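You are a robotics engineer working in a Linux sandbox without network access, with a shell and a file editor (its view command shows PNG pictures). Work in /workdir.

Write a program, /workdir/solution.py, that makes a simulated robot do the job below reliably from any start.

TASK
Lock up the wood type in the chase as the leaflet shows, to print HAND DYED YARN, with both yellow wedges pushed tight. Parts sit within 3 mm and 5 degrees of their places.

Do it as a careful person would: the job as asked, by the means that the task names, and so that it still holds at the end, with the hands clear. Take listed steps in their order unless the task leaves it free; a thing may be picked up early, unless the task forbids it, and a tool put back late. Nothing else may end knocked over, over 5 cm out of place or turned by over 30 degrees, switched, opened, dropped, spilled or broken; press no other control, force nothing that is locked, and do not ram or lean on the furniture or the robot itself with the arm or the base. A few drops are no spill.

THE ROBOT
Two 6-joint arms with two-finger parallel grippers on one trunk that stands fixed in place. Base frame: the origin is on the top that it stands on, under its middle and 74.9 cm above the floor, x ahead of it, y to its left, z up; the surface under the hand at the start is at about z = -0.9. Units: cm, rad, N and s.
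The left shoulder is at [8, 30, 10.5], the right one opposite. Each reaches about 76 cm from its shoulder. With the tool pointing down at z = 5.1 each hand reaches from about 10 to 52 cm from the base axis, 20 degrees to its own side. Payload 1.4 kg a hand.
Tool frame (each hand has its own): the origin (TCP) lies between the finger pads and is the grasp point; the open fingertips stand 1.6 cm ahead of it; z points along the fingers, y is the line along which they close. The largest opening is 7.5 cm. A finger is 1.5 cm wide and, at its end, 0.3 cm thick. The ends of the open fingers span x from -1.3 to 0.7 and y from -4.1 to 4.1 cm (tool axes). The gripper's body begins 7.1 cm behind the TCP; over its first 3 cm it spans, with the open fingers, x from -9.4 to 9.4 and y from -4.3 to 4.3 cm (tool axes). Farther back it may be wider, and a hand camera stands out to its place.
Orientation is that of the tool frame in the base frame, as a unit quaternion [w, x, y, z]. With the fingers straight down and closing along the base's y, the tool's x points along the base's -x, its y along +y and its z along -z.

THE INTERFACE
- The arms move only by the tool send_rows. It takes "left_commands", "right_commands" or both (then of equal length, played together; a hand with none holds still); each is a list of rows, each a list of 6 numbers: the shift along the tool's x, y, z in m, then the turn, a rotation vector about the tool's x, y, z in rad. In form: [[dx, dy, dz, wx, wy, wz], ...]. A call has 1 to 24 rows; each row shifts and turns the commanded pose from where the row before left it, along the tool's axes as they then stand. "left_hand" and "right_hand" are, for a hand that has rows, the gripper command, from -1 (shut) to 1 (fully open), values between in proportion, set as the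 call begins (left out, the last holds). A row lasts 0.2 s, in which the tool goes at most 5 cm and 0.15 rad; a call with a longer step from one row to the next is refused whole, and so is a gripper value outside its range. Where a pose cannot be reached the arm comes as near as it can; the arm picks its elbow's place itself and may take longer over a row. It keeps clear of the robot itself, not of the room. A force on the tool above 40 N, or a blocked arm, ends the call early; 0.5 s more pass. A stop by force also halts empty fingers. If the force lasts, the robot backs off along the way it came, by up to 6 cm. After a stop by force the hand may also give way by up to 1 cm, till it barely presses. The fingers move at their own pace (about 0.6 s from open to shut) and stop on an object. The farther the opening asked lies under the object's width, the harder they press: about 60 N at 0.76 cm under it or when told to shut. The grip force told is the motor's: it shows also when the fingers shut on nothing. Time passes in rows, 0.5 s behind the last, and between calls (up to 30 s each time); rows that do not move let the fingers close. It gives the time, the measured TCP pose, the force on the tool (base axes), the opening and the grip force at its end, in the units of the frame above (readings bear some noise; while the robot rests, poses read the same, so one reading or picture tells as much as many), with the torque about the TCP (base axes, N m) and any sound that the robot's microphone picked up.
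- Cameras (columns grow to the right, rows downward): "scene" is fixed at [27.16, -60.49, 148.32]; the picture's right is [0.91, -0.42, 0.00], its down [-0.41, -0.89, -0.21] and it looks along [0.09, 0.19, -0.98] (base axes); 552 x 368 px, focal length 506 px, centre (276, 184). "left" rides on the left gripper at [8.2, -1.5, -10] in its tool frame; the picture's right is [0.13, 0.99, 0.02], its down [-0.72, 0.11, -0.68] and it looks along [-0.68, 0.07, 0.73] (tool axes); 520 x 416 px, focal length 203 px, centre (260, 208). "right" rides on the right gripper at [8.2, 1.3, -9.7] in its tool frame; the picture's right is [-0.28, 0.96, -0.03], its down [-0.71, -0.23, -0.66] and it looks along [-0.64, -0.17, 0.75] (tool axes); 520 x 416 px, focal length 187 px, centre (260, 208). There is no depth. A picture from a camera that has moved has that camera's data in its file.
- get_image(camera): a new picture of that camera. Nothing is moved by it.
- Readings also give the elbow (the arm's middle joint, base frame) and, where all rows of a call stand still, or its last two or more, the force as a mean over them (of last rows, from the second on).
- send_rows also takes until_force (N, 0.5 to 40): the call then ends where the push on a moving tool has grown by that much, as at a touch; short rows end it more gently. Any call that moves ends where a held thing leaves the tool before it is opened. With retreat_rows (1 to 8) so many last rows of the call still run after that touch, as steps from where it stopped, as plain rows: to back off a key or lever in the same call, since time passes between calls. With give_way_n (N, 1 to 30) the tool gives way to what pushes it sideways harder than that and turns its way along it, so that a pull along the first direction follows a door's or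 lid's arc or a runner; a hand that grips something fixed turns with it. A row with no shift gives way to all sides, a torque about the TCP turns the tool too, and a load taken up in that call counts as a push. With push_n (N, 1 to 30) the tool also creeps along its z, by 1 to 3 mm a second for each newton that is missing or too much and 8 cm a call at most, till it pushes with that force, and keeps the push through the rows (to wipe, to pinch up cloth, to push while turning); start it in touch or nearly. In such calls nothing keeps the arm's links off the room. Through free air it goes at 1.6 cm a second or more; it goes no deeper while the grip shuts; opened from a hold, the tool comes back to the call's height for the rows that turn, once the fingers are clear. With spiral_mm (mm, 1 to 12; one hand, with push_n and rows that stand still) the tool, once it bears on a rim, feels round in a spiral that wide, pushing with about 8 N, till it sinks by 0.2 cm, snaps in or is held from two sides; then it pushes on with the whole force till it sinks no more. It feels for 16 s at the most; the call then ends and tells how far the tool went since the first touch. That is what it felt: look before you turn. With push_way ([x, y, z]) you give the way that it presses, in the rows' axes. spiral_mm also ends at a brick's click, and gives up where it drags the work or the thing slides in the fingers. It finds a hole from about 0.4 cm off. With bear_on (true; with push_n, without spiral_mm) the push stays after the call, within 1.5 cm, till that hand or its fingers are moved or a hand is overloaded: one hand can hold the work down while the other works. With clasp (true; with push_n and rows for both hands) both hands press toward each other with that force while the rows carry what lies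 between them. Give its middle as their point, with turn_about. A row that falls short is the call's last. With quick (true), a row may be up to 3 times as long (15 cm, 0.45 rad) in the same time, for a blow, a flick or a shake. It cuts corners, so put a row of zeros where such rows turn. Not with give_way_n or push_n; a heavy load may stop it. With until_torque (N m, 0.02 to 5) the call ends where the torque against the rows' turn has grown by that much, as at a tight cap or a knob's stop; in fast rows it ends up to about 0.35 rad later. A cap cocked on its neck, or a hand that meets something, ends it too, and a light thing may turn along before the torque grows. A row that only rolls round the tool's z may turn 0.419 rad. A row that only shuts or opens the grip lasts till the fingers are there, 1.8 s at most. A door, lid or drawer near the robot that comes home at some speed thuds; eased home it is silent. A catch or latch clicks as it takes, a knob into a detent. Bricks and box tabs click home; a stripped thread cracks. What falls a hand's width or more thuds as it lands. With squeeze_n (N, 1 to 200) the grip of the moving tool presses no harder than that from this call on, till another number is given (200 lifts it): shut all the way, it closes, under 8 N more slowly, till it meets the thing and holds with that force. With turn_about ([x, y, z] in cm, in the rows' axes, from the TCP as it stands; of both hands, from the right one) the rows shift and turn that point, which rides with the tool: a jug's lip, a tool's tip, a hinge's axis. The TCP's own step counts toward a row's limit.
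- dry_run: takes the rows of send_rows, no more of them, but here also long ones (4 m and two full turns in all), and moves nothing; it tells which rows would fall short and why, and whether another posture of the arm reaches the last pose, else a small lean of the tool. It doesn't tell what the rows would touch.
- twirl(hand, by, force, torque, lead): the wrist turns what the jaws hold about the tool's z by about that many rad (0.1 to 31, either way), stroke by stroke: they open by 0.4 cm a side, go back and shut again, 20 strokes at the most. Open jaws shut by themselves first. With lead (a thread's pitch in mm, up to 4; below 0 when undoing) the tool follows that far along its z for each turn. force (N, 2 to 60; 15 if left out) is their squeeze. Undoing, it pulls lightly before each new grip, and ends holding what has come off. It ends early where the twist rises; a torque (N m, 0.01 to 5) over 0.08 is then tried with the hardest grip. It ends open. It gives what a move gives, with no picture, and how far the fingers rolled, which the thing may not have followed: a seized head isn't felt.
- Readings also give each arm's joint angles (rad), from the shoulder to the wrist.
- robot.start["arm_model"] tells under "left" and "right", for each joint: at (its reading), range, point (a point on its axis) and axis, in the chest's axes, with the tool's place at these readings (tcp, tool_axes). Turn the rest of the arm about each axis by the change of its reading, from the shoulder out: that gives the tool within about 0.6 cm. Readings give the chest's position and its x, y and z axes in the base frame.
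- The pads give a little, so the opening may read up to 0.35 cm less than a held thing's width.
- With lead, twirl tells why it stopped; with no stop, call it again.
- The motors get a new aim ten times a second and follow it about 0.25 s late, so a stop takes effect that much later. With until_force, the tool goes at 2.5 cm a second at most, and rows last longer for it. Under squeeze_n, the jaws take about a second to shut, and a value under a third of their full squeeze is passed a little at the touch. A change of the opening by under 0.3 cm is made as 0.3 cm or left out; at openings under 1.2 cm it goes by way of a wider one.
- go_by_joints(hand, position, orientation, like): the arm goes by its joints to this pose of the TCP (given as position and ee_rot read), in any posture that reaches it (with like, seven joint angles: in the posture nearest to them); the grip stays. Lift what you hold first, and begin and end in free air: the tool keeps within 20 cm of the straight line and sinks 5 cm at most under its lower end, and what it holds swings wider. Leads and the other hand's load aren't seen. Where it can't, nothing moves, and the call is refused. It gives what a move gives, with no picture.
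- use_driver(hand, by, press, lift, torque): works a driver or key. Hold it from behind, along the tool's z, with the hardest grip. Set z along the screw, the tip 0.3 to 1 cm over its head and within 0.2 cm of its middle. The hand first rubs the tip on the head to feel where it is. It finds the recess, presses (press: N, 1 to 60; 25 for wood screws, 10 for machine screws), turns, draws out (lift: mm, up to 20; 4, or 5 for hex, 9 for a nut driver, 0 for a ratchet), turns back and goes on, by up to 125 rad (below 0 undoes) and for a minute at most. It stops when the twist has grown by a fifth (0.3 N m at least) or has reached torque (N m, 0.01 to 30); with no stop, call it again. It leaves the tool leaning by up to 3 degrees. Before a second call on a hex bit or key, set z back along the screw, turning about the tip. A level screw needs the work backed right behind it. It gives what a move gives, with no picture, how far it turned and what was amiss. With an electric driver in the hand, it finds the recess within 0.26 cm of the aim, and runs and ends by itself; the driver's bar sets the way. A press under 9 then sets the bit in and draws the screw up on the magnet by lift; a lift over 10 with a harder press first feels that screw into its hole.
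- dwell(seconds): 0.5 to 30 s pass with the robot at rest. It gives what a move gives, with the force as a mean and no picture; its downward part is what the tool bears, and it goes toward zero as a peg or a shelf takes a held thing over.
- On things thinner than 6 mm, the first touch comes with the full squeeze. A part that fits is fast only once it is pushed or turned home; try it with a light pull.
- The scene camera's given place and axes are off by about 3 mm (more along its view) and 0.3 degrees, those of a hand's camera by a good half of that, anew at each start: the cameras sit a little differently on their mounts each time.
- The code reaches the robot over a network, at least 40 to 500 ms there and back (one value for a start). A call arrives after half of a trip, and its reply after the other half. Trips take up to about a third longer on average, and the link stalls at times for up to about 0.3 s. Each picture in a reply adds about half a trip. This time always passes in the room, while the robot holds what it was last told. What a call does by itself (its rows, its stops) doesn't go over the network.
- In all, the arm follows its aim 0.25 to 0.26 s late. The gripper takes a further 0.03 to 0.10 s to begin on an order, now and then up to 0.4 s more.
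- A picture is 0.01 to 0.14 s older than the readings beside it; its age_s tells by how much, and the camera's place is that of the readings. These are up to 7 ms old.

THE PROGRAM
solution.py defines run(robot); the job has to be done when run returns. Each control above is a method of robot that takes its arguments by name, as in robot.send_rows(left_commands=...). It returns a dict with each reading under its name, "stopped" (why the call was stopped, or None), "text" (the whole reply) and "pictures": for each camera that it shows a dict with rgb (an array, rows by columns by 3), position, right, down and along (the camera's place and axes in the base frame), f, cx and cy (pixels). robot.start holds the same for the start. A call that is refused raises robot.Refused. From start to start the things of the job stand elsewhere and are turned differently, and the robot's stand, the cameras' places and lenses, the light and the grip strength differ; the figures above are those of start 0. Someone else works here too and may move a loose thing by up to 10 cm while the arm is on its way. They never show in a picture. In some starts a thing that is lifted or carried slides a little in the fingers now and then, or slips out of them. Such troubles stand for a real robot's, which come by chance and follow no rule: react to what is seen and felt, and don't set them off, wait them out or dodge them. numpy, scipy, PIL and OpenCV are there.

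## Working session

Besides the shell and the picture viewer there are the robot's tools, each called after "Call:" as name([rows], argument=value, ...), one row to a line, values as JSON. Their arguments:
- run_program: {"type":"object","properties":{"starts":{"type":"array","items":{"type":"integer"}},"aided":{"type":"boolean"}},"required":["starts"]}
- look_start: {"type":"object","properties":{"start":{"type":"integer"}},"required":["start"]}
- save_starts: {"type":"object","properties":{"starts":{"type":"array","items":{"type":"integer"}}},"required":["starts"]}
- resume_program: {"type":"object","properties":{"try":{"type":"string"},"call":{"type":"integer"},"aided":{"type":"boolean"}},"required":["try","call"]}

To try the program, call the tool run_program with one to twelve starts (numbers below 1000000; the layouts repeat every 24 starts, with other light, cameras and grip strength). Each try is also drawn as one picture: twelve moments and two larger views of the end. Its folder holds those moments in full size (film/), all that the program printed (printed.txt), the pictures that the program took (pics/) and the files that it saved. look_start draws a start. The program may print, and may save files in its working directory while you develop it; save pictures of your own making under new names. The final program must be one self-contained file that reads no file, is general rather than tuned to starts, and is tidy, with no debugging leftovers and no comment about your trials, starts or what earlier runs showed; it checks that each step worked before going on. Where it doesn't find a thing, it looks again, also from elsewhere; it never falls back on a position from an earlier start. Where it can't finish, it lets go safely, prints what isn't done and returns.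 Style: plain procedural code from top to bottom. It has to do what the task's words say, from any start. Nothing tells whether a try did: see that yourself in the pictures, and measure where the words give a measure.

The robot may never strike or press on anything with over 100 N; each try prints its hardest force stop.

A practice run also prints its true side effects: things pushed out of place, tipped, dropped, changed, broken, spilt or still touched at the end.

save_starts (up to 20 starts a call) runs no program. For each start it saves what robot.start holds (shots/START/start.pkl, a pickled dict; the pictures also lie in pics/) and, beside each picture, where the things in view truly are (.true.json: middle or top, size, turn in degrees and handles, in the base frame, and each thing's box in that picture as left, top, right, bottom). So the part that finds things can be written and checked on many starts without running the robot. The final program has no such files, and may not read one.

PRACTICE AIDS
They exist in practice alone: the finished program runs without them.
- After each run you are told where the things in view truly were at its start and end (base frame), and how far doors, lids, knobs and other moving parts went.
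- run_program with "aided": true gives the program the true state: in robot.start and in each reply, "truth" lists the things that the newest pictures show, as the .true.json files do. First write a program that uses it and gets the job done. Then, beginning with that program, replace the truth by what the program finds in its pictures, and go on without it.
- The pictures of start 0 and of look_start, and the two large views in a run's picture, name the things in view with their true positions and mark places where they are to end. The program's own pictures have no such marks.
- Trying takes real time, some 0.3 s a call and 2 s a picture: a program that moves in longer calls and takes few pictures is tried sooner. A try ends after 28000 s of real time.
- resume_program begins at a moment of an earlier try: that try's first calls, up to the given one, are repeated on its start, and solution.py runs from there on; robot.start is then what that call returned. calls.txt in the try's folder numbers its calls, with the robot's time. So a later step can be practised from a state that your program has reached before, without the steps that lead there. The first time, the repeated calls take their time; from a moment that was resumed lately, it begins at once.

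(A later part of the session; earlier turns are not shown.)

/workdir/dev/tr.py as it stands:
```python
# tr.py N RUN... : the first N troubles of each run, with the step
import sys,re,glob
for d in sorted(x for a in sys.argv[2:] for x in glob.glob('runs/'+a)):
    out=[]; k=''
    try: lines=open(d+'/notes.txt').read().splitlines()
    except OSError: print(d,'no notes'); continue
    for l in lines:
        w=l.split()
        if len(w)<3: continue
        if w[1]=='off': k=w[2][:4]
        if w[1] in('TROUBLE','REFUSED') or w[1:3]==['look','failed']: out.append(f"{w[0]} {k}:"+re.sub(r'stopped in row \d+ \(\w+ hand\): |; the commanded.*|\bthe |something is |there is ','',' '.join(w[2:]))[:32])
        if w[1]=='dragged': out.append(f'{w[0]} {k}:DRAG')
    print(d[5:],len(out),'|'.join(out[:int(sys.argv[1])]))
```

Call:
run_program(starts=[53,55,56,57,58,59,60], aided=true)

```text
start 53: the program ran to its end; ended at 3026 s after 1293 calls; force stops 0; side effects: none; picture: runs/024_start53/film.png
truly, at the start (base frame, cm): iron chase middle [41.0, -18.7, 0.1], turned -47.0 degrees; letter d block middle [46.5, -2.7, 0.4], turned -48.0 degrees; letter n block middle [37.1, 10.6, 0.4], turned -148.0 degrees; letter a block middle [63.0, -35.8, 0.4], turned -165.0 degrees; letter h block middle [65.1, -54.7, 0.4], turned 98.0 degrees; furniture strip middle [51.0, -42.0, 0.1], turned -121.0 degrees; letter d block middle [9.0, -9.0, 0.4], turned -161.0 degrees; letter e block middle [-2.6, -10.8, 0.4], turned 145.0 degrees; letter y block middle [37.5, 2.3, 0.4], turned 128.0 degrees; letter d block middle [64.6, -28.7, 0.4], turned 109.0 degrees; furniture strip middle [43.4, -40.2, 0.1], turned -104.0 degrees; letter n block middle [25.5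, -37.4, 0.4], turned -165.0 degrees; letter r block middle [15.5, -20.9, 0.4], turned 33.0 degrees; letter a block middle [22.2, -12.3, 0.4], turned 24.0 degrees; letter y block middle [31.7, -5.7, 0.4], turned -26.0 degrees; dark taper stick middle [28.2, -27.8, 0.1], turned -41.0 degrees
truly, at the end (base frame, cm): iron chase middle [41.0, -18.7, 0.1], turned -47.0 degrees; letter d block middle [41.6, -8.9, 0.9], turned -47.0 degrees; letter n block middle [37.1, 10.6, 0.4], turned -148.0 degrees; letter a block middle [63.0, -35.8, 0.4], turned -165.0 degrees; letter h block middle [48.4, -16.3, 0.9], turned 133.0 degrees; furniture strip middle [43.3, -19.5, 0.4], turned -16.0 degrees; letter d block middle [37.7, -12.6, 0.9], turned -47.0 degrees; letter e block middle [39.8, -14.9, 0.9], turned -47.0 degrees; letter y block middle [27.9, -13.3, 0.4], turned -31.0 degrees; letter d block middle [64.6, -28.7, 0.4], turned 109.0 degrees; furniture strip middle [43.0, -14.4, 0.6], turned -47.0 degrees; letter n block middle [43.8, -11.3, 0.9], turned 133.0 degrees; letter a block middle [46.1, -13.8, 0.9], turned -47.0 degrees; letter y block middle [30.6, -8.7, 0.4], turned 4.0 degrees; dark taper stick middle [28.2, -27.8, 0.1], turned -41.0 degrees; red taper stick middle [38.6, -53.1, 0.1], turned -20.0 degrees
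Giving up: the Y will not go into its place
Not done: part 8 (Y) is not in its place.
Not done: part 9 (D) is not in its place.
Not done: part 10 (strip) is not in its place.
Not done: part 11 (N) is not in its place.
Not done: part 12 (R) is not in its place.
Not done: part 13 (A) is not in its place.
Not done: part 14 (Y) is not in its place.
Not done: part 15 (dark taper) is not in its place.
Not done: part 16 (red taper) is not in its place.
Not done: part 17 (wedge) is not in its place.
Not done: part 18 (wedge) is not in its place.
calls 1293 real 2935 cpu 306 mem 507

start 55: the program ran to its end; ended at 5475 s after 2001 calls; force stops 0; side effects: tf strip1 is still touched; picture: runs/024_start55/film.png
truly, at the start (base frame, cm): iron chase middle [41.0, -19.7, 0.9], turned -38.0 degrees; letter d block middle [81.5, -21.2, 1.2], turned 28.0 degrees; letter n block middle [33.2, 1.0, 1.2], turned 123.0 degrees; letter a block middle [17.8, -29.6, 1.2], turned 110.0 degrees; letter h block middle [24.2, -37.8, 1.2], turned -104.0 degrees; furniture strip middle [56.8, -30.4, 0.9], turned -120.0 degrees; letter e block middle [14.7, -19.6, 1.2], turned -29.0 degrees; letter y block middle [0.2, -14.5, 1.2], turned 81.0 degrees; letter d block middle [22.1, 13.3, 1.2], turned -22.0 degrees; furniture strip middle [78.5, -38.0, 0.9], turned 63.0 degrees; letter n block middle [33.6, -46.2, 1.2], turned 37.0 degrees; letter r block middle [15.5, -4.5, 1.2], turned 110.0 degrees; letter a block middle [13.8, 9.5, 1.2], turned -67.0 degrees; letter y block middle [27.1, -9.9, 1.2], turned 169.0 degrees; dark taper stick middle [32.7, -34.8, 0.9], turned -24.0 degrees; red taper stick middle [63.1, -56.3, 0.9], turned 153.0 degrees
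truly, at the end (base frame, cm): iron chase middle [41.0, -19.7, 0.9], turned -38.0 degrees; letter d block middle [36.3, -14.4, 1.7], turned -38.0 degrees; letter n block middle [42.7, -11.6, 1.7], turned -38.0 degrees; letter h block middle [48.2, -15.9, 1.7], turned -38.0 degrees; furniture strip middle [22.5, 10.6, 5.3], turned 176.0 degrees; letter d block middle [44.4, -20.7, 1.7], turned -38.0 degrees; letter e block middle [38.8, -16.4, 1.7], turned -38.0 degrees; letter y block middle [41.6, -18.5, 1.7], turned -38.0 degrees; letter d block middle [40.0, -9.6, 1.7], turned -38.0 degrees; furniture strip middle [42.2, -15.1, 1.2], turned -38.0 degrees; letter n block middle [33.6, -46.2, 1.2], turned 37.0 degrees; letter r block middle [15.5, -4.5, 1.2], turned 110.0 degrees; letter a block middle [45.4, -13.8, 1.7], turned -38.0 degrees; letter y block middle [27.1, -9.9, 1.2], turned 169.0 degrees; red taper stick middle [63.1, -56.3, 0.9], turned 153.0 degrees; wedge quoin middle [61.8, -17.2, 1.0], turned -49.0 degrees
CRASH KeyboardInterrupt('cut off')
calls 2001 real 4265 cpu 843 mem 665

start 56: the program ran to its end; ended at 2970 s after 1169 calls; force stops 0; side effects: none; picture: runs/024_start56/film.png
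truly, at the start (base frame, cm): iron chase middle [36.3, -28.6, 0.6], turned -79.0 degrees; letter d block middle [50.1, -22.8, 0.9], turned 17.0 degrees; letter n block middle [35.3, -14.5, 0.9], turned -117.0 degrees; letter a block middle [27.5, 0.4, 0.9], turned 79.0 degrees; letter h block middle [22.8, -66.3, 0.9], turned -52.0 degrees; furniture strip middle [25.1, -47.1, 0.7], turned 5.0 degrees; letter d block middle [20.7, -13.7, 0.9], turned 11.0 degrees; letter e block middle [49.2, -54.9, 0.9], turned 72.0 degrees; letter y block middle [46.3, 2.0, 0.9], turned 151.0 degrees; letter d block middle [21.7, -40.5, 0.9], turned 161.0 degrees; furniture strip middle [57.0, -62.6, 0.7], turned 13.0 degrees; letter n block middle [17.3, -24.2, 0.9], turned 68.0 degrees; letter r block middle [12.0, -2.8, 0.9], turned 36.0 degrees; letter a block middle [43.6, -44.8, 0.9], turned 136.0 degrees; letter y block middle [52.2, -43.1, 0.9], turned -97.0 degrees; dark taper stick middle [33.3, -57.1, 0.7], turned 20.0 degrees
truly, at the end (base frame, cm): iron chase middle [36.3, -28.6, 0.6], turned -79.0 degrees; letter d block middle [41.8, -20.9, 1.4], turned -79.0 degrees; letter n block middle [42.4, -24.0, 1.4], turned 101.0 degrees; letter a block middle [43.1, -27.2, 1.4], turned -79.0 degrees; letter h block middle [43.7, -30.5, 1.4], turned -79.0 degrees; furniture strip middle [36.7, -30.3, 0.9], turned -45.0 degrees; letter d block middle [36.7, -21.9, 1.4], turned -79.0 degrees; letter e block middle [37.3, -24.9, 1.4], turned -79.0 degrees; letter y block middle [32.0, -15.3, 0.9], turned 51.0 degrees; letter d block middle [21.7, -40.5, 0.9], turned 161.0 degrees; furniture strip middle [40.3, -26.8, 1.2], turned -79.0 degrees; letter n block middle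 [17.3, -24.2, 0.9], turned 68.0 degrees; letter r block middle [12.0, -2.8, 0.9], turned 36.0 degrees; letter a block middle [43.6, -44.8, 0.9], turned 136.0 degrees; letter y block middle [39.0, -32.3, 2.9], turned -93.0 degrees; dark taper stick middle [33.3, -57.1, 0.7], turned 20.0 degrees
Giving up: the Y will not go into its place
Not done: part 5 (strip) is not in its place.
Not done: part 8 (Y) is not in its place.
Not done: part 9 (D) is not in its place.
Not done: part 10 (strip) is not in its place.
Not done: part 11 (N) is not in its place.
Not done: part 12 (R) is not in its place.
Not done: part 13 (A) is not in its place.
Not done: part 14 (Y) is not in its place.
Not done: part 15 (dark taper) is not in its place.
Not done: part 16 (red taper) is not in its place.
Not done: part 17 (wedge) is not in its place.
Not done: part 18 (wedge) is not in its place.
calls 1169 real 2642 cpu 360 mem 516

start 57: the program ran to its end; ended at 3080 s after 1222 calls; force stops 0; side effects: none; picture: runs/024_start57/film.png
truly, at the start (base frame, cm): iron chase middle [32.5, -17.3, 0.0], turned -81.0 degrees; letter d block middle [51.3, 12.2, 0.4], turned 114.0 degrees; letter n block middle [35.4, 18.6, 0.4], turned 97.0 degrees; letter a block middle [11.5, -0.1, 0.4], turned 141.0 degrees; letter h block middle [20.1, -1.4, 0.4], turned 5.0 degrees; furniture strip middle [24.3, -36.5, 0.1], turned 8.0 degrees; letter d block middle [41.4, -51.5, 0.4], turned 143.0 degrees; letter e block middle [48.9, -14.4, 0.4], turned -56.0 degrees; letter y block middle [10.9, 14.0, 0.4], turned -176.0 degrees; letter d block middle [26.8, 7.7, 0.4], turned 49.0 degrees; furniture strip middle [23.0, -42.2, 0.1], turned -163.0 degrees; letter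 n block middle [16.4, -18.1, 0.4], turned -50.0 degrees; letter r block middle [47.0, -5.9, 0.4], turned 117.0 degrees; letter a block middle [50.8, -27.9, 0.4], turned 149.0 degrees; letter y block middle [42.2, 5.6, 0.4], turned 4.0 degrees; dark taper stick middle [21.4, -55.3, 0.1], turned 161.0 degrees
truly, at the end (base frame, cm): iron chase middle [32.5, -17.3, 0.0], turned -81.0 degrees; letter d block middle [33.3, -9.8, 0.9], turned -81.0 degrees; letter n block middle [27.5, -10.6, 0.9], turned -81.0 degrees; letter a block middle [28.5, -17.3, 0.9], turned -81.0 degrees; letter h block middle [40.7, -19.7, 0.9], turned 99.0 degrees; furniture strip middle [37.0, -14.7, 0.7], turned -81.0 degrees; letter d block middle [35.0, -20.5, 0.9], turned -81.0 degrees; letter e block middle [33.8, -13.1, 0.9], turned -81.0 degrees; letter y block middle [29.1, -21.2, 0.9], turned -81.0 degrees; letter d block middle [39.1, -8.9, 0.9], turned -81.0 degrees; furniture strip middle [31.2, -15.6, 0.7], turned 99.0 degrees; letter n block middle [39.6, -12.4, 0.9], turned 99.0 degrees; letter r block middle [28.0, -13.8, 0.9], turned -81.0 degrees; letter a block middle [40.2, -16.0, 0.9], turned -81.0 degrees; letter y block middle [34.4, -16.7, 0.9], turned -81.0 degrees; dark taper stick middle [35.5, -23.9, 0.7], turned 9.0 degrees
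calls 1222 real 2828 cpu 490 mem 510

start 58: the program ran to its end; ended at 2876 s after 1160 calls; force stops 0; side effects: none; picture: runs/024_start58/film.png
truly, at the start (base frame, cm): iron chase middle [41.8, -20.6, 0.5], turned -45.0 degrees; letter d block middle [3.3, -10.7, 0.8], turned 45.0 degrees; letter n block middle [13.8, -23.6, 0.8], turned 86.0 degrees; letter a block middle [33.7, 5.5, 0.8], turned -34.0 degrees; letter h block middle [17.2, 3.4, 0.8], turned 13.0 degrees; furniture strip middle [24.9, -31.8, 0.6], turned -179.0 degrees; letter d block middle [21.8, 13.8, 0.8], turned -18.0 degrees; letter e block middle [34.8, 17.5, 0.8], turned 56.0 degrees; letter y block middle [19.2, -13.5, 0.8], turned 89.0 degrees; letter d block middle [39.4, -0.5, 0.8], turned -113.0 degrees; furniture strip middle [52.9, -37.2, 0.6], turned 46.0 degrees; letter n block middle [73.2, -32.5, 0.8], turned 160.0 degrees; letter r block middle [48.5, -35.4, 0.8], turned -153.0 degrees; letter a block middle [26.0, -7.6, 0.8], turned 80.0 degrees; letter y block middle [60.6, -23.8, 0.8], turned -50.0 degrees; dark taper stick middle [56.7, -40.1, 0.6], turned 48.0 degrees
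truly, at the end (base frame, cm): iron chase middle [41.8, -20.6, 0.5], turned -45.0 degrees; letter d block middle [57.8, -13.8, 0.8], turned -40.0 degrees; letter n block middle [44.6, -12.4, 1.4], turned 135.0 degrees; letter a block middle [47.2, -14.9, 1.4], turned -45.0 degrees; letter h block middle [49.9, -17.6, 1.4], turned -45.0 degrees; furniture strip middle [43.9, -15.9, 1.1], turned 135.0 degrees; letter d block middle [36.7, -2.4, 0.8], turned -92.0 degrees; letter e block middle [34.8, 17.5, 0.8], turned 56.0 degrees; letter y block middle [19.2, -13.5, 0.8], turned 89.0 degrees; letter d block middle [42.1, -9.8, 1.4], turned -45.0 degrees; furniture strip middle [39.4, -22.4, 0.9], turned -73.0 degrees; letter n block middle [73.2, -32.5, 0.8], turned 160.0 degrees; letter r block middle [48.5, -35.4, 0.8], turned -153.0 degrees; letter a block middle [33.7, -10.7, 1.9], turned 45.0 degrees; letter y block middle [60.6, -23.8, 0.8], turned -50.0 degrees; dark taper stick middle [56.7, -40.1, 0.6], turned 48.0 degrees
Giving up: something is in the way down
Not done: part 6 (D) is not in its place.
Not done: part 7 (E) is not in its place.
Not done: part 8 (Y) is not in its place.
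Not done: part 9 (D) is not in its place.
Not done: part 10 (strip) is not in its place.
Not done: part 11 (N) is not in its place.
Not done: part 12 (R) is not in its place.
Not done: part 13 (A) is not in its place.
Not done: part 14 (Y) is not in its place.
Not done: part 15 (dark taper) is not in its place.
Not done: part 16 (red taper) is not in its place.
Not done: part 17 (wedge) is not in its place.
Not done: part 18 (wedge) is not in its place.
calls 1160 real 2740 cpu 434 mem 515

start 59: the program ran to its end; ended at 2574 s after 1078 calls; force stops 0; side effects: none; picture: runs/024_start59/film.png
truly, at the start (base frame, cm): iron chase middle [37.0, -17.1, 0.3], turned -81.0 degrees; letter d block middle [44.8, 6.5, 0.6], turned -39.0 degrees; letter n block middle [7.0, 10.6, 0.6], turned 98.0 degrees; letter a block middle [13.6, -18.3, 0.6], turned 144.0 degrees; letter h block middle [53.2, 17.0, 0.6], turned 75.0 degrees; furniture strip middle [34.4, -33.9, 0.3], turned 5.0 degrees; letter d block middle [19.5, 10.3, 0.6], turned -21.0 degrees; letter e block middle [19.3, 2.4, 0.6], turned -62.0 degrees; letter y block middle [17.7, 19.3, 0.6], turned 151.0 degrees; letter d block middle [28.9, 1.8, 0.6], turned -96.0 degrees; furniture strip middle [32.4, -38.3, 0.3], turned 16.0 degrees; letter n block middle [37.9, -1.3, 0.6], turned -177.0 degrees; letter r block middle [29.4, -44.3, 0.6], turned -41.0 degrees; letter a block middle [21.5, -42.4, 0.6], turned -92.0 degrees; letter y block middle [58.8, -47.3, 0.6], turned -153.0 degrees; dark taper stick middle [54.3, -58.8, 0.3], turned 168.0 degrees
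truly, at the end (base frame, cm): iron chase middle [37.0, -17.1, 0.3], turned -81.0 degrees; letter d block middle [39.3, -20.1, 1.2], turned -81.0 degrees; letter n block middle [32.2, -10.7, 1.2], turned -81.0 degrees; letter a block middle [33.2, -17.1, 1.2], turned -81.0 degrees; letter h block middle [44.8, -19.2, 1.2], turned 99.0 degrees; furniture strip middle [35.8, -15.4, 0.9], turned -81.0 degrees; letter d block middle [43.2, -9.0, 1.2], turned -81.0 degrees; letter e block middle [38.2, -13.1, 1.2], turned -81.0 degrees; letter y block middle [38.7, -16.5, 1.2], turned -81.0 degrees; letter d block middle [37.7, -9.9, 1.2], turned -81.0 degrees; furniture strip middle [41.2, -14.5, 0.9], turned -81.0 degrees; letter n block middle [43.7, -12.3, 1.2], turned 99.0 degrees; letter r block middle [32.7, -13.8, 1.2], turned -81.0 degrees; letter a block middle [44.3, -15.7, 1.2], turned -81.0 degrees; letter y block middle [33.8, -20.8, 1.2], turned -81.0 degrees; dark taper stick middle [39.9, -23.3, 0.9], turned 9.0 degrees
calls 1078 real 2420 cpu 365 mem 509

start 60: the simulator could not run this start; take another
```

```bash
cd /workdir && ls && wc -l src/*.py && ls runs | tail -12 && python dev/tr.py 30 '024_*' | cut -c1-220 | head -150
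```

```text
cache
dev
mont.py
pics
runs
shots
solution.py
src
src_021
start0
up.py
v
   119 src/p1_geometry.py
   126 src/p2_parts.py
   141 src/p3_state.py
   159 src/p4_sight.py
   198 src/p5_track.py
   313 src/p6_motion.py
   466 src/p7_survey.py
   374 src/p8_carry.py
   200 src/p8z_fallen.py
   408 src/p9_forme.py
  2504 total
023_start49
023_start5
023_start50
023_start51
023_start52
023_start54
024_start53
024_start55
024_start56
024_start57
024_start58
024_start59
024_start53 42 61 D:TOSSED D|133 A:TOSSED A|177 H:DRAG|225 stri:TOSSED strip|313 E:TOSSED E|374 E:in way down|386 E:in way down|421 E:in way down|436 E:in way down|472 E:in way down|485 E:in way down|515 E:in way down|52
024_start55 51 156 D:chase does not show|257 H:TOSSED H|365 stri:strip is not where it was|374 stri:strip is gone|399 stri:TOSSED strip|448 stri:DRAG|491 stri:DRAG|507 stri:DRAG|517 stri:DRAG|549 stri:fingers have missed
024_start56 13 182 stri:TOSSED strip|233 stri:fingers find no room beside stri|233 stri:fingers find no room beside stri|233 stri:fingers find no room beside stri|233 stri:fingers find no room beside stri|306 E:in way do
024_start57 11 62 D:TOSSED D|211 H:TOSSED H|399 E:TOSSED E|500 stri:TOSSED strip|625 stri:held thing left tool|654 stri:a pose is out of reach|835 R:TOSSED R|919 A:TOSSED A|1027 dark:TOSSED dark taper|1080 red:held thing
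024_start58 20 69 D:TOSSED D|115 N:held thing left tool|164 A:TOSSED A|247 stri:TOSSED strip|278 stri:in way down|294 stri:strip sits badly in fingers|311 stri:in way down|314 stri:in way down|319 stri:in way down|346 st
024_start59 7 117 A:TOSSED A|398 N:TOSSED N|485 R:TOSSED R|740 Y:TOSSED Y|754 Y:Y fallen on face 1 is not where |888 red:TOSSED red taper|948 wedg:TOSSED wedge
```

```bash
cd /workdir && cat src/p8z_fallen.py
```

```text
# ---------------------------------------------------------------- parts that have fallen or do not sit flat

FACES = np.array([np.eye(4), spin(0, np.pi), *(spin(axis, side * np.pi / 2) for axis in (0, 1) for side in (1, -1))])
COMPASS = spin(2, np.arange(8) * np.pi / 4)[:, :3, 0].astype(np.float32)


def relief(middle, solids):
    """The heights of the table and the solids, a little shrunk, within 25 cm of a middle."""
    points = lattice(*[spread(25, 1 / GRAIN)] * 2, [job.x[LEVEL]])[:, [1, 0, 2]] + [*middle, 0]
    hits = [first_hits(solids, row + [0, 0, 6], row) for row in points.reshape(-1, 50 * GRAIN + 1, 3)]
    heights = cv2.erode(np.float32(job.x[LEVEL] + 6 - 6 * np.array(hits)), np.ones((3, 3)))
    return Record(corner=points[0, :2], heights=heights[..., None])


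def skin(shape):
    """Points close together on a block's edges and along the middles of its faces."""
    across, up = np.transpose([(0, 0), (0.5, 0), (1, 0), (1, 0.5), (1, 1), (0.5, 1), (0, 1), (0, 0.5)])
    ends = [np.c_[a + np.outer(across, b - a), up * shape.top] for a, b in shape.outline[[[0, 3], [1, 2]]]]
    return np.linspace(*ends, int(np.ptp(shape.outline[:, 0]) / 0.8) + 2, dtype=np.float32).reshape(-1, 3)


def footing(shape, frames, ground):
    """For a part in each frame: how far it floats above a relief, and how far it would be from balancing on it."""
    points = apply(np.float32(frames @ scaled(job.x[SIZE])), skin(shape))
    gaps = points[..., 2] - sample(ground.heights, (points[..., :2] - ground.corner) * GRAIN)[..., 0]
    least = gaps.min(1, keepdims=True)
    props = (points - points.mean(1, keepdims=True)) @ COMPASS.T - 5 * (gaps - least)[..., None]
    return least[:, 0], np.maximum(-props.max(1).min(1), 0)


def jostled(shape, frames, stray):
    """The frames shifted and turned at random about the part's middle, by about so many cm."""
    middle, half = shift(0, 0, shape.top / 2), np.ptp(shape.outline, axis=0) / 2
    scales = stray / np.array([1, 1, half.max(), 1, max(half[1], 1.2), max(half[0], 1.2)])
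    changes = job.chance.normal(0, scales, (len(frames), 6)) * (job.chance.random((len(frames), 6)) < 0.6)
    return frames @ middle @ nudged(changes) @ inverse(middle)


def tumbled(shape, middle, stray, ground):
    """Random frames in which a part may have come to rest near a middle."""
    count, chance = 3000, job.chance
    faces = chance.choice(FACES[:4 if shape.outline.max() > 4 else 6], count)
    extents = np.ptp(apply(faces, skin(shape)[::3]), axis=1)[:, :2]
    tilts = chance.uniform(-1, 1, (count, 2)) * np.minimum(2.6 / extents, 0.8) * (chance.random((count, 2)) < 0.55)
    frames = (shift(*chance.normal(middle, stray, (count, 2)).T) @ spin(2, chance.uniform(0, 2 * np.pi, count))
              @ spin(1, tilts[:, 0]) @ spin(0, tilts[:, 1]) @ faces @ shift(0, 0, -shape.top / 2))
    gaps, imbalance = footing(shape, frames, ground)
    return (shift(0, 0, -gaps) @ frames)[imbalance < 0.6]


def flips(shape):
    """The four ways round, in its own frame, in which a block takes up about the same room."""
    centre = shift(*shape.wires[:, 0].mean(0))
    return centre @ np.array([np.eye(4), *(spin(axis, np.pi) for axis in range(3))]) @ inverse(centre)


def dullness(kind, views, frames):
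    """For a bright part in each frame: by how much what shows there is too dull for it."""
    core = apply(frames @ scaled(job.x[SIZE]), SHAPES[kind].face[::len(SHAPES[kind].face) // 8] * [1, 1, 0.6])
    values = np.hstack([sample(view.image, pixels(view, inverse(view.frame), core)) for view in views])
    return (np.clip(-0.1 - values[..., :3] @ GLOW.get(kind, [0, 0, 0]), 0, 0.3) * values[..., 3]).mean(1)


def locate(kind, views, middle, stray):
    """The frame, however it is turned, in which a part best shows near a middle, and how clearly it does."""
    shape, solids = SHAPES[kind], all_solids()
    ground, depths = relief(middle, solids), [depth_map(view, solids) for view in views]

    def merits(frames, strict):
        wires = shape.all_wires if strict else shape.wires
        agree, count = sum(np.array(wire_scores(view, field, wires, frames @ scaled(job.x[SIZE]))) for view, field in zip(views, fields))
        gaps, imbalance = footing(shape, frames, ground)
        return ((agree - 0.12 * count) / (0.5 * len(views) * len(shape.wires)) - dullness(kind, views, frames)
                - (1 + strict) * (0.15 * np.maximum(abs(gaps) - 0.15, 0) + 0.05 * imbalance))

    fields = [wire_field(view, 1.6, depth) for view, depth in zip(views, depths)]
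    batches = (tumbled(shape, middle, stray, ground) for _ in range(int(40 * stray)))
    frames = np.vstack([batch[np.argsort(-merits(batch, False))[:3]] for batch in batches if len(batch)])
    for round_, step in enumerate(np.geomspace(0.3, 0.04, 14)):
        if round_ == 5:
            fields = [wire_field(view, 0.9, depth) for view, depth in zip(views, depths)]
            frames = (frames[:, None] @ flips(shape)).reshape(-1, 4, 4)
        tries = np.concatenate([frames, jostled(shape, np.tile(frames, (3000 // len(frames), 1, 1)), step)])
        scores = merits(tries, round_ >= 5).reshape(-1, len(frames))
        frames = tries.reshape(-1, len(frames), 4, 4)[scores.argmax(0), np.arange(len(frames))]
        frames = frames[np.argsort(-scores.max(0))[:int(0.6 * len(frames)) + 2]]
    return frames[0], scores.max()


def inked_way_round(shape, views, frame):
    """The frame of a letter's block, flipped so that its glyph is where the ink shows, or else out of sight."""
    if abs(frame[2, 2]) < 0.7:
        views = views + [look_closely(frame[:2, 3], side=side * frame[:3, 2] * [1, 1, 0]) for side in (1, -1)]
    frames, scores = frame @ flips(shape), np.zeros(4)
    for view in filter(None, views):
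        for i, points in enumerate(apply(frames @ scaled(job.x[SIZE]), shape.face)):
            values, eye = sample(view.image, pixels(view, inverse(view.frame), points)), view.frame[:3, 3]
            shown = (values[:, 3] > 0.99) & (first_hits(all_solids(), points, eye) == 1)
            if shown.mean() > 0.5:
                (light, both), (_, ink) = np.cov(values[shown, :3] @ BRIGHTNESS, shape.ink[shown])
                scores[i] += max(unit(eye - points.mean(0)) @ frames[i, :3, 2], 0) ** 2 * (-both / np.sqrt(light * ink + 1e-4) - 0.42)
    note("ink", scores)
    return frames[scores.argmax()]


def place_thing(kind, frame):
    """Adds a part that lies in a frame. One that is not upright counts as a plain block with its top towards +x."""
    shape, axis = SHAPES[kind], abs(frame[2, :3]).argmax()
    if kind in ("strip", "wedge") and frame[2, 2] < 0:
        frame = frame @ flips(shape)[1]
    if frame[2, 2] < abs(frame[2, axis]):
        sizes = np.r_[np.ptp(shape.outline[:, 0]), (shape.outline[2:, 1] - shape.outline[:2, 1]).mean(), shape.top]
        up, top = np.eye(3)[axis] * np.sign(frame[2, axis]), np.eye(3)[2 if axis < 2 else sizes[:2].argmin()]
        turn = shift(*shape.outline.mean(0) * job.x[SIZE], shape.top / 2 * job.x[SIZE])
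        turn[:3, :3] = np.transpose([top, np.cross(up, top), up])
        width, depth, height = sizes @ abs(turn[:3, :3])
        kind, frame = f"{kind} fallen on face {axis}", frame @ turn @ shift(0, 0, -height / 2 * job.x[SIZE])
        SHAPES[kind] = block_shape(rectangle(width, depth), height, np.pi)
    thing = new_thing(kind, spot_of(frame), 0.15, 1)
    lay(thing, spot_of(frame))
    if abs(apply(inverse(thing_frame(thing)) @ frame, np.c_[thing.shape.outline, np.zeros(4)])[:, 2]).max() > 0.55:
        yaw, *tilts = Rotation.from_matrix(frame[:3, :3]).as_euler("ZXY")
        job.x[thing.slot], thing.seated = [*frame[:2, 3], yaw, frame[2, 3] - job.x[LEVEL], *tilts], False
    return thing


def find_fallen(kind, middle, stray):
    """Looks from several sides for a part that has fallen near a middle. True if it is found."""
    views = []
    for _ in range(4):
        views += filter(None, [look_closely(middle, views, 16)])
    keep_case(kind, views, middle, stray)  # dev
    frame, score = locate(kind, views, middle, stray) if views else (None, 0)
    note("score", kind, score)
    if score > 0.35:
        place_thing(kind, inked_way_round(SHAPES[kind], views, frame) if kind in LETTERS else frame)
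        note("located", job.things[-1].kind, job.x[job.things[-1].slot], job.things[-1].seated, score)
    return score > 0.35


def inspect(thing):
    """Sees whether a part that seems to overlap its neighbours lies on top of them."""
    spot = job.x[thing.slot[:3]]
    forget(thing)
    if not find_fallen(thing.kind, spot[:2], 1):
        lay(new_thing(thing.kind, spot, 0.15, 1), spot)


def lose(thing, stray):
    """Forgets a part, so that it is looked for again. It may have tumbled by about so many cm."""
    job.lost.append((upright_kind(thing), job.x[thing.slot[:2]], stray))
    forget(thing)


def find_lost():
    while job.lost:
        kind, middle, stray = job.lost.pop()
        if not (stray and find_fallen(kind, middle, stray) or search_for(kind, middle, 15, 5)):
            for offset in [0, *(9 * COMPASS[::2, :2])]:
                if find_fallen(kind, middle + offset, 4):
                    break


def quarter_turns(arm, thing, hold, frames, costs):
    """The cost and the frame for setting a fallen part down at one of the frames, turned so that it tips upright."""
    half_width, half_height = thing.shape.outline[:, 0].max() * job.x[SIZE], thing.shape.top / 2 * job.x[SIZE]
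    plans = [(np.inf, None)]
    for angle, cost in ((1.57, 0), (1.4, 0.3), (1.25, 1), (1.12, 2.5), (1.0, 5), (0, 30)):
        turned = shift(0, 0, half_width * np.sin(angle) + half_height * np.cos(angle)) @ spin(1, -angle) @ shift(0, 0, -half_height)
        if (turned @ hold)[2, 2] < -0.3 and len(frames):
            total = cost + costs + strain(arm, thing, shift(0, 0, 0.5) @ frames @ turned @ hold, grip_widths(thing, hold) + 0.5)
            plans.append((total.min(), frames[total.argmin()] @ turned))
    return min(plans, key=lambda plan: plan[0])


def plan_turn(thing):
    """Like plan_pick, for giving a fallen part a quarter turn."""
    yaw, tilt, along = lattice(np.arange(4) * np.pi / 2, spread(0.9, 0.15), spread(1, 1) * 0.25 * thing.shape.outline.max()).T
    height = np.maximum(thing.shape.top / 2 * job.x[SIZE], 1.05 + 0.2 * abs(tilt))
    holds = shift(0, 0, height) @ spin(2, yaw) @ shift(along) @ DOWN @ spin(1, -tilt) @ shift(0, 0, -1.1)
    holds = holds[grip_widths(thing, holds) < 5.5]
    (frames, detours), plans = free_frames(thing), [(np.inf, None, None, np.inf)]
    for arm in job.arms:
        tools = thing_frame(thing) @ holds
        costs = strain(arm, thing, tools, grip_widths(thing, holds) + 1.5) + 2 * tried_before(tools) + 3 * abs(holds[:, 0, 1])
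        for i in np.argsort(costs + 4 * holds[:, 0, 2])[:min(np.isfinite(costs).sum(), 12)]:
            plans.append((costs[i] + quarter_turns(arm, thing, holds[i], frames, detours)[0], arm, holds[i], costs.min() - 3))
    return min(plans, key=lambda plan: plan[0])


def turn_up(thing):
    """Sets a held, fallen part down with a quarter turn."""
    cost, frame = quarter_turns(thing.holder, thing, hold_of(thing), *free_frames(thing))
    if np.isinf(cost):
        raise Trouble(f"there is nowhere to put the {upright_kind(thing)} down")
    note("turn", cost, frame[:3, 3], frame[2, 2])
    set_down(thing, lambda hold: shift(0, 0, [0.7, 0.1]) @ frame, False)
    lose(thing, 1.5)
```

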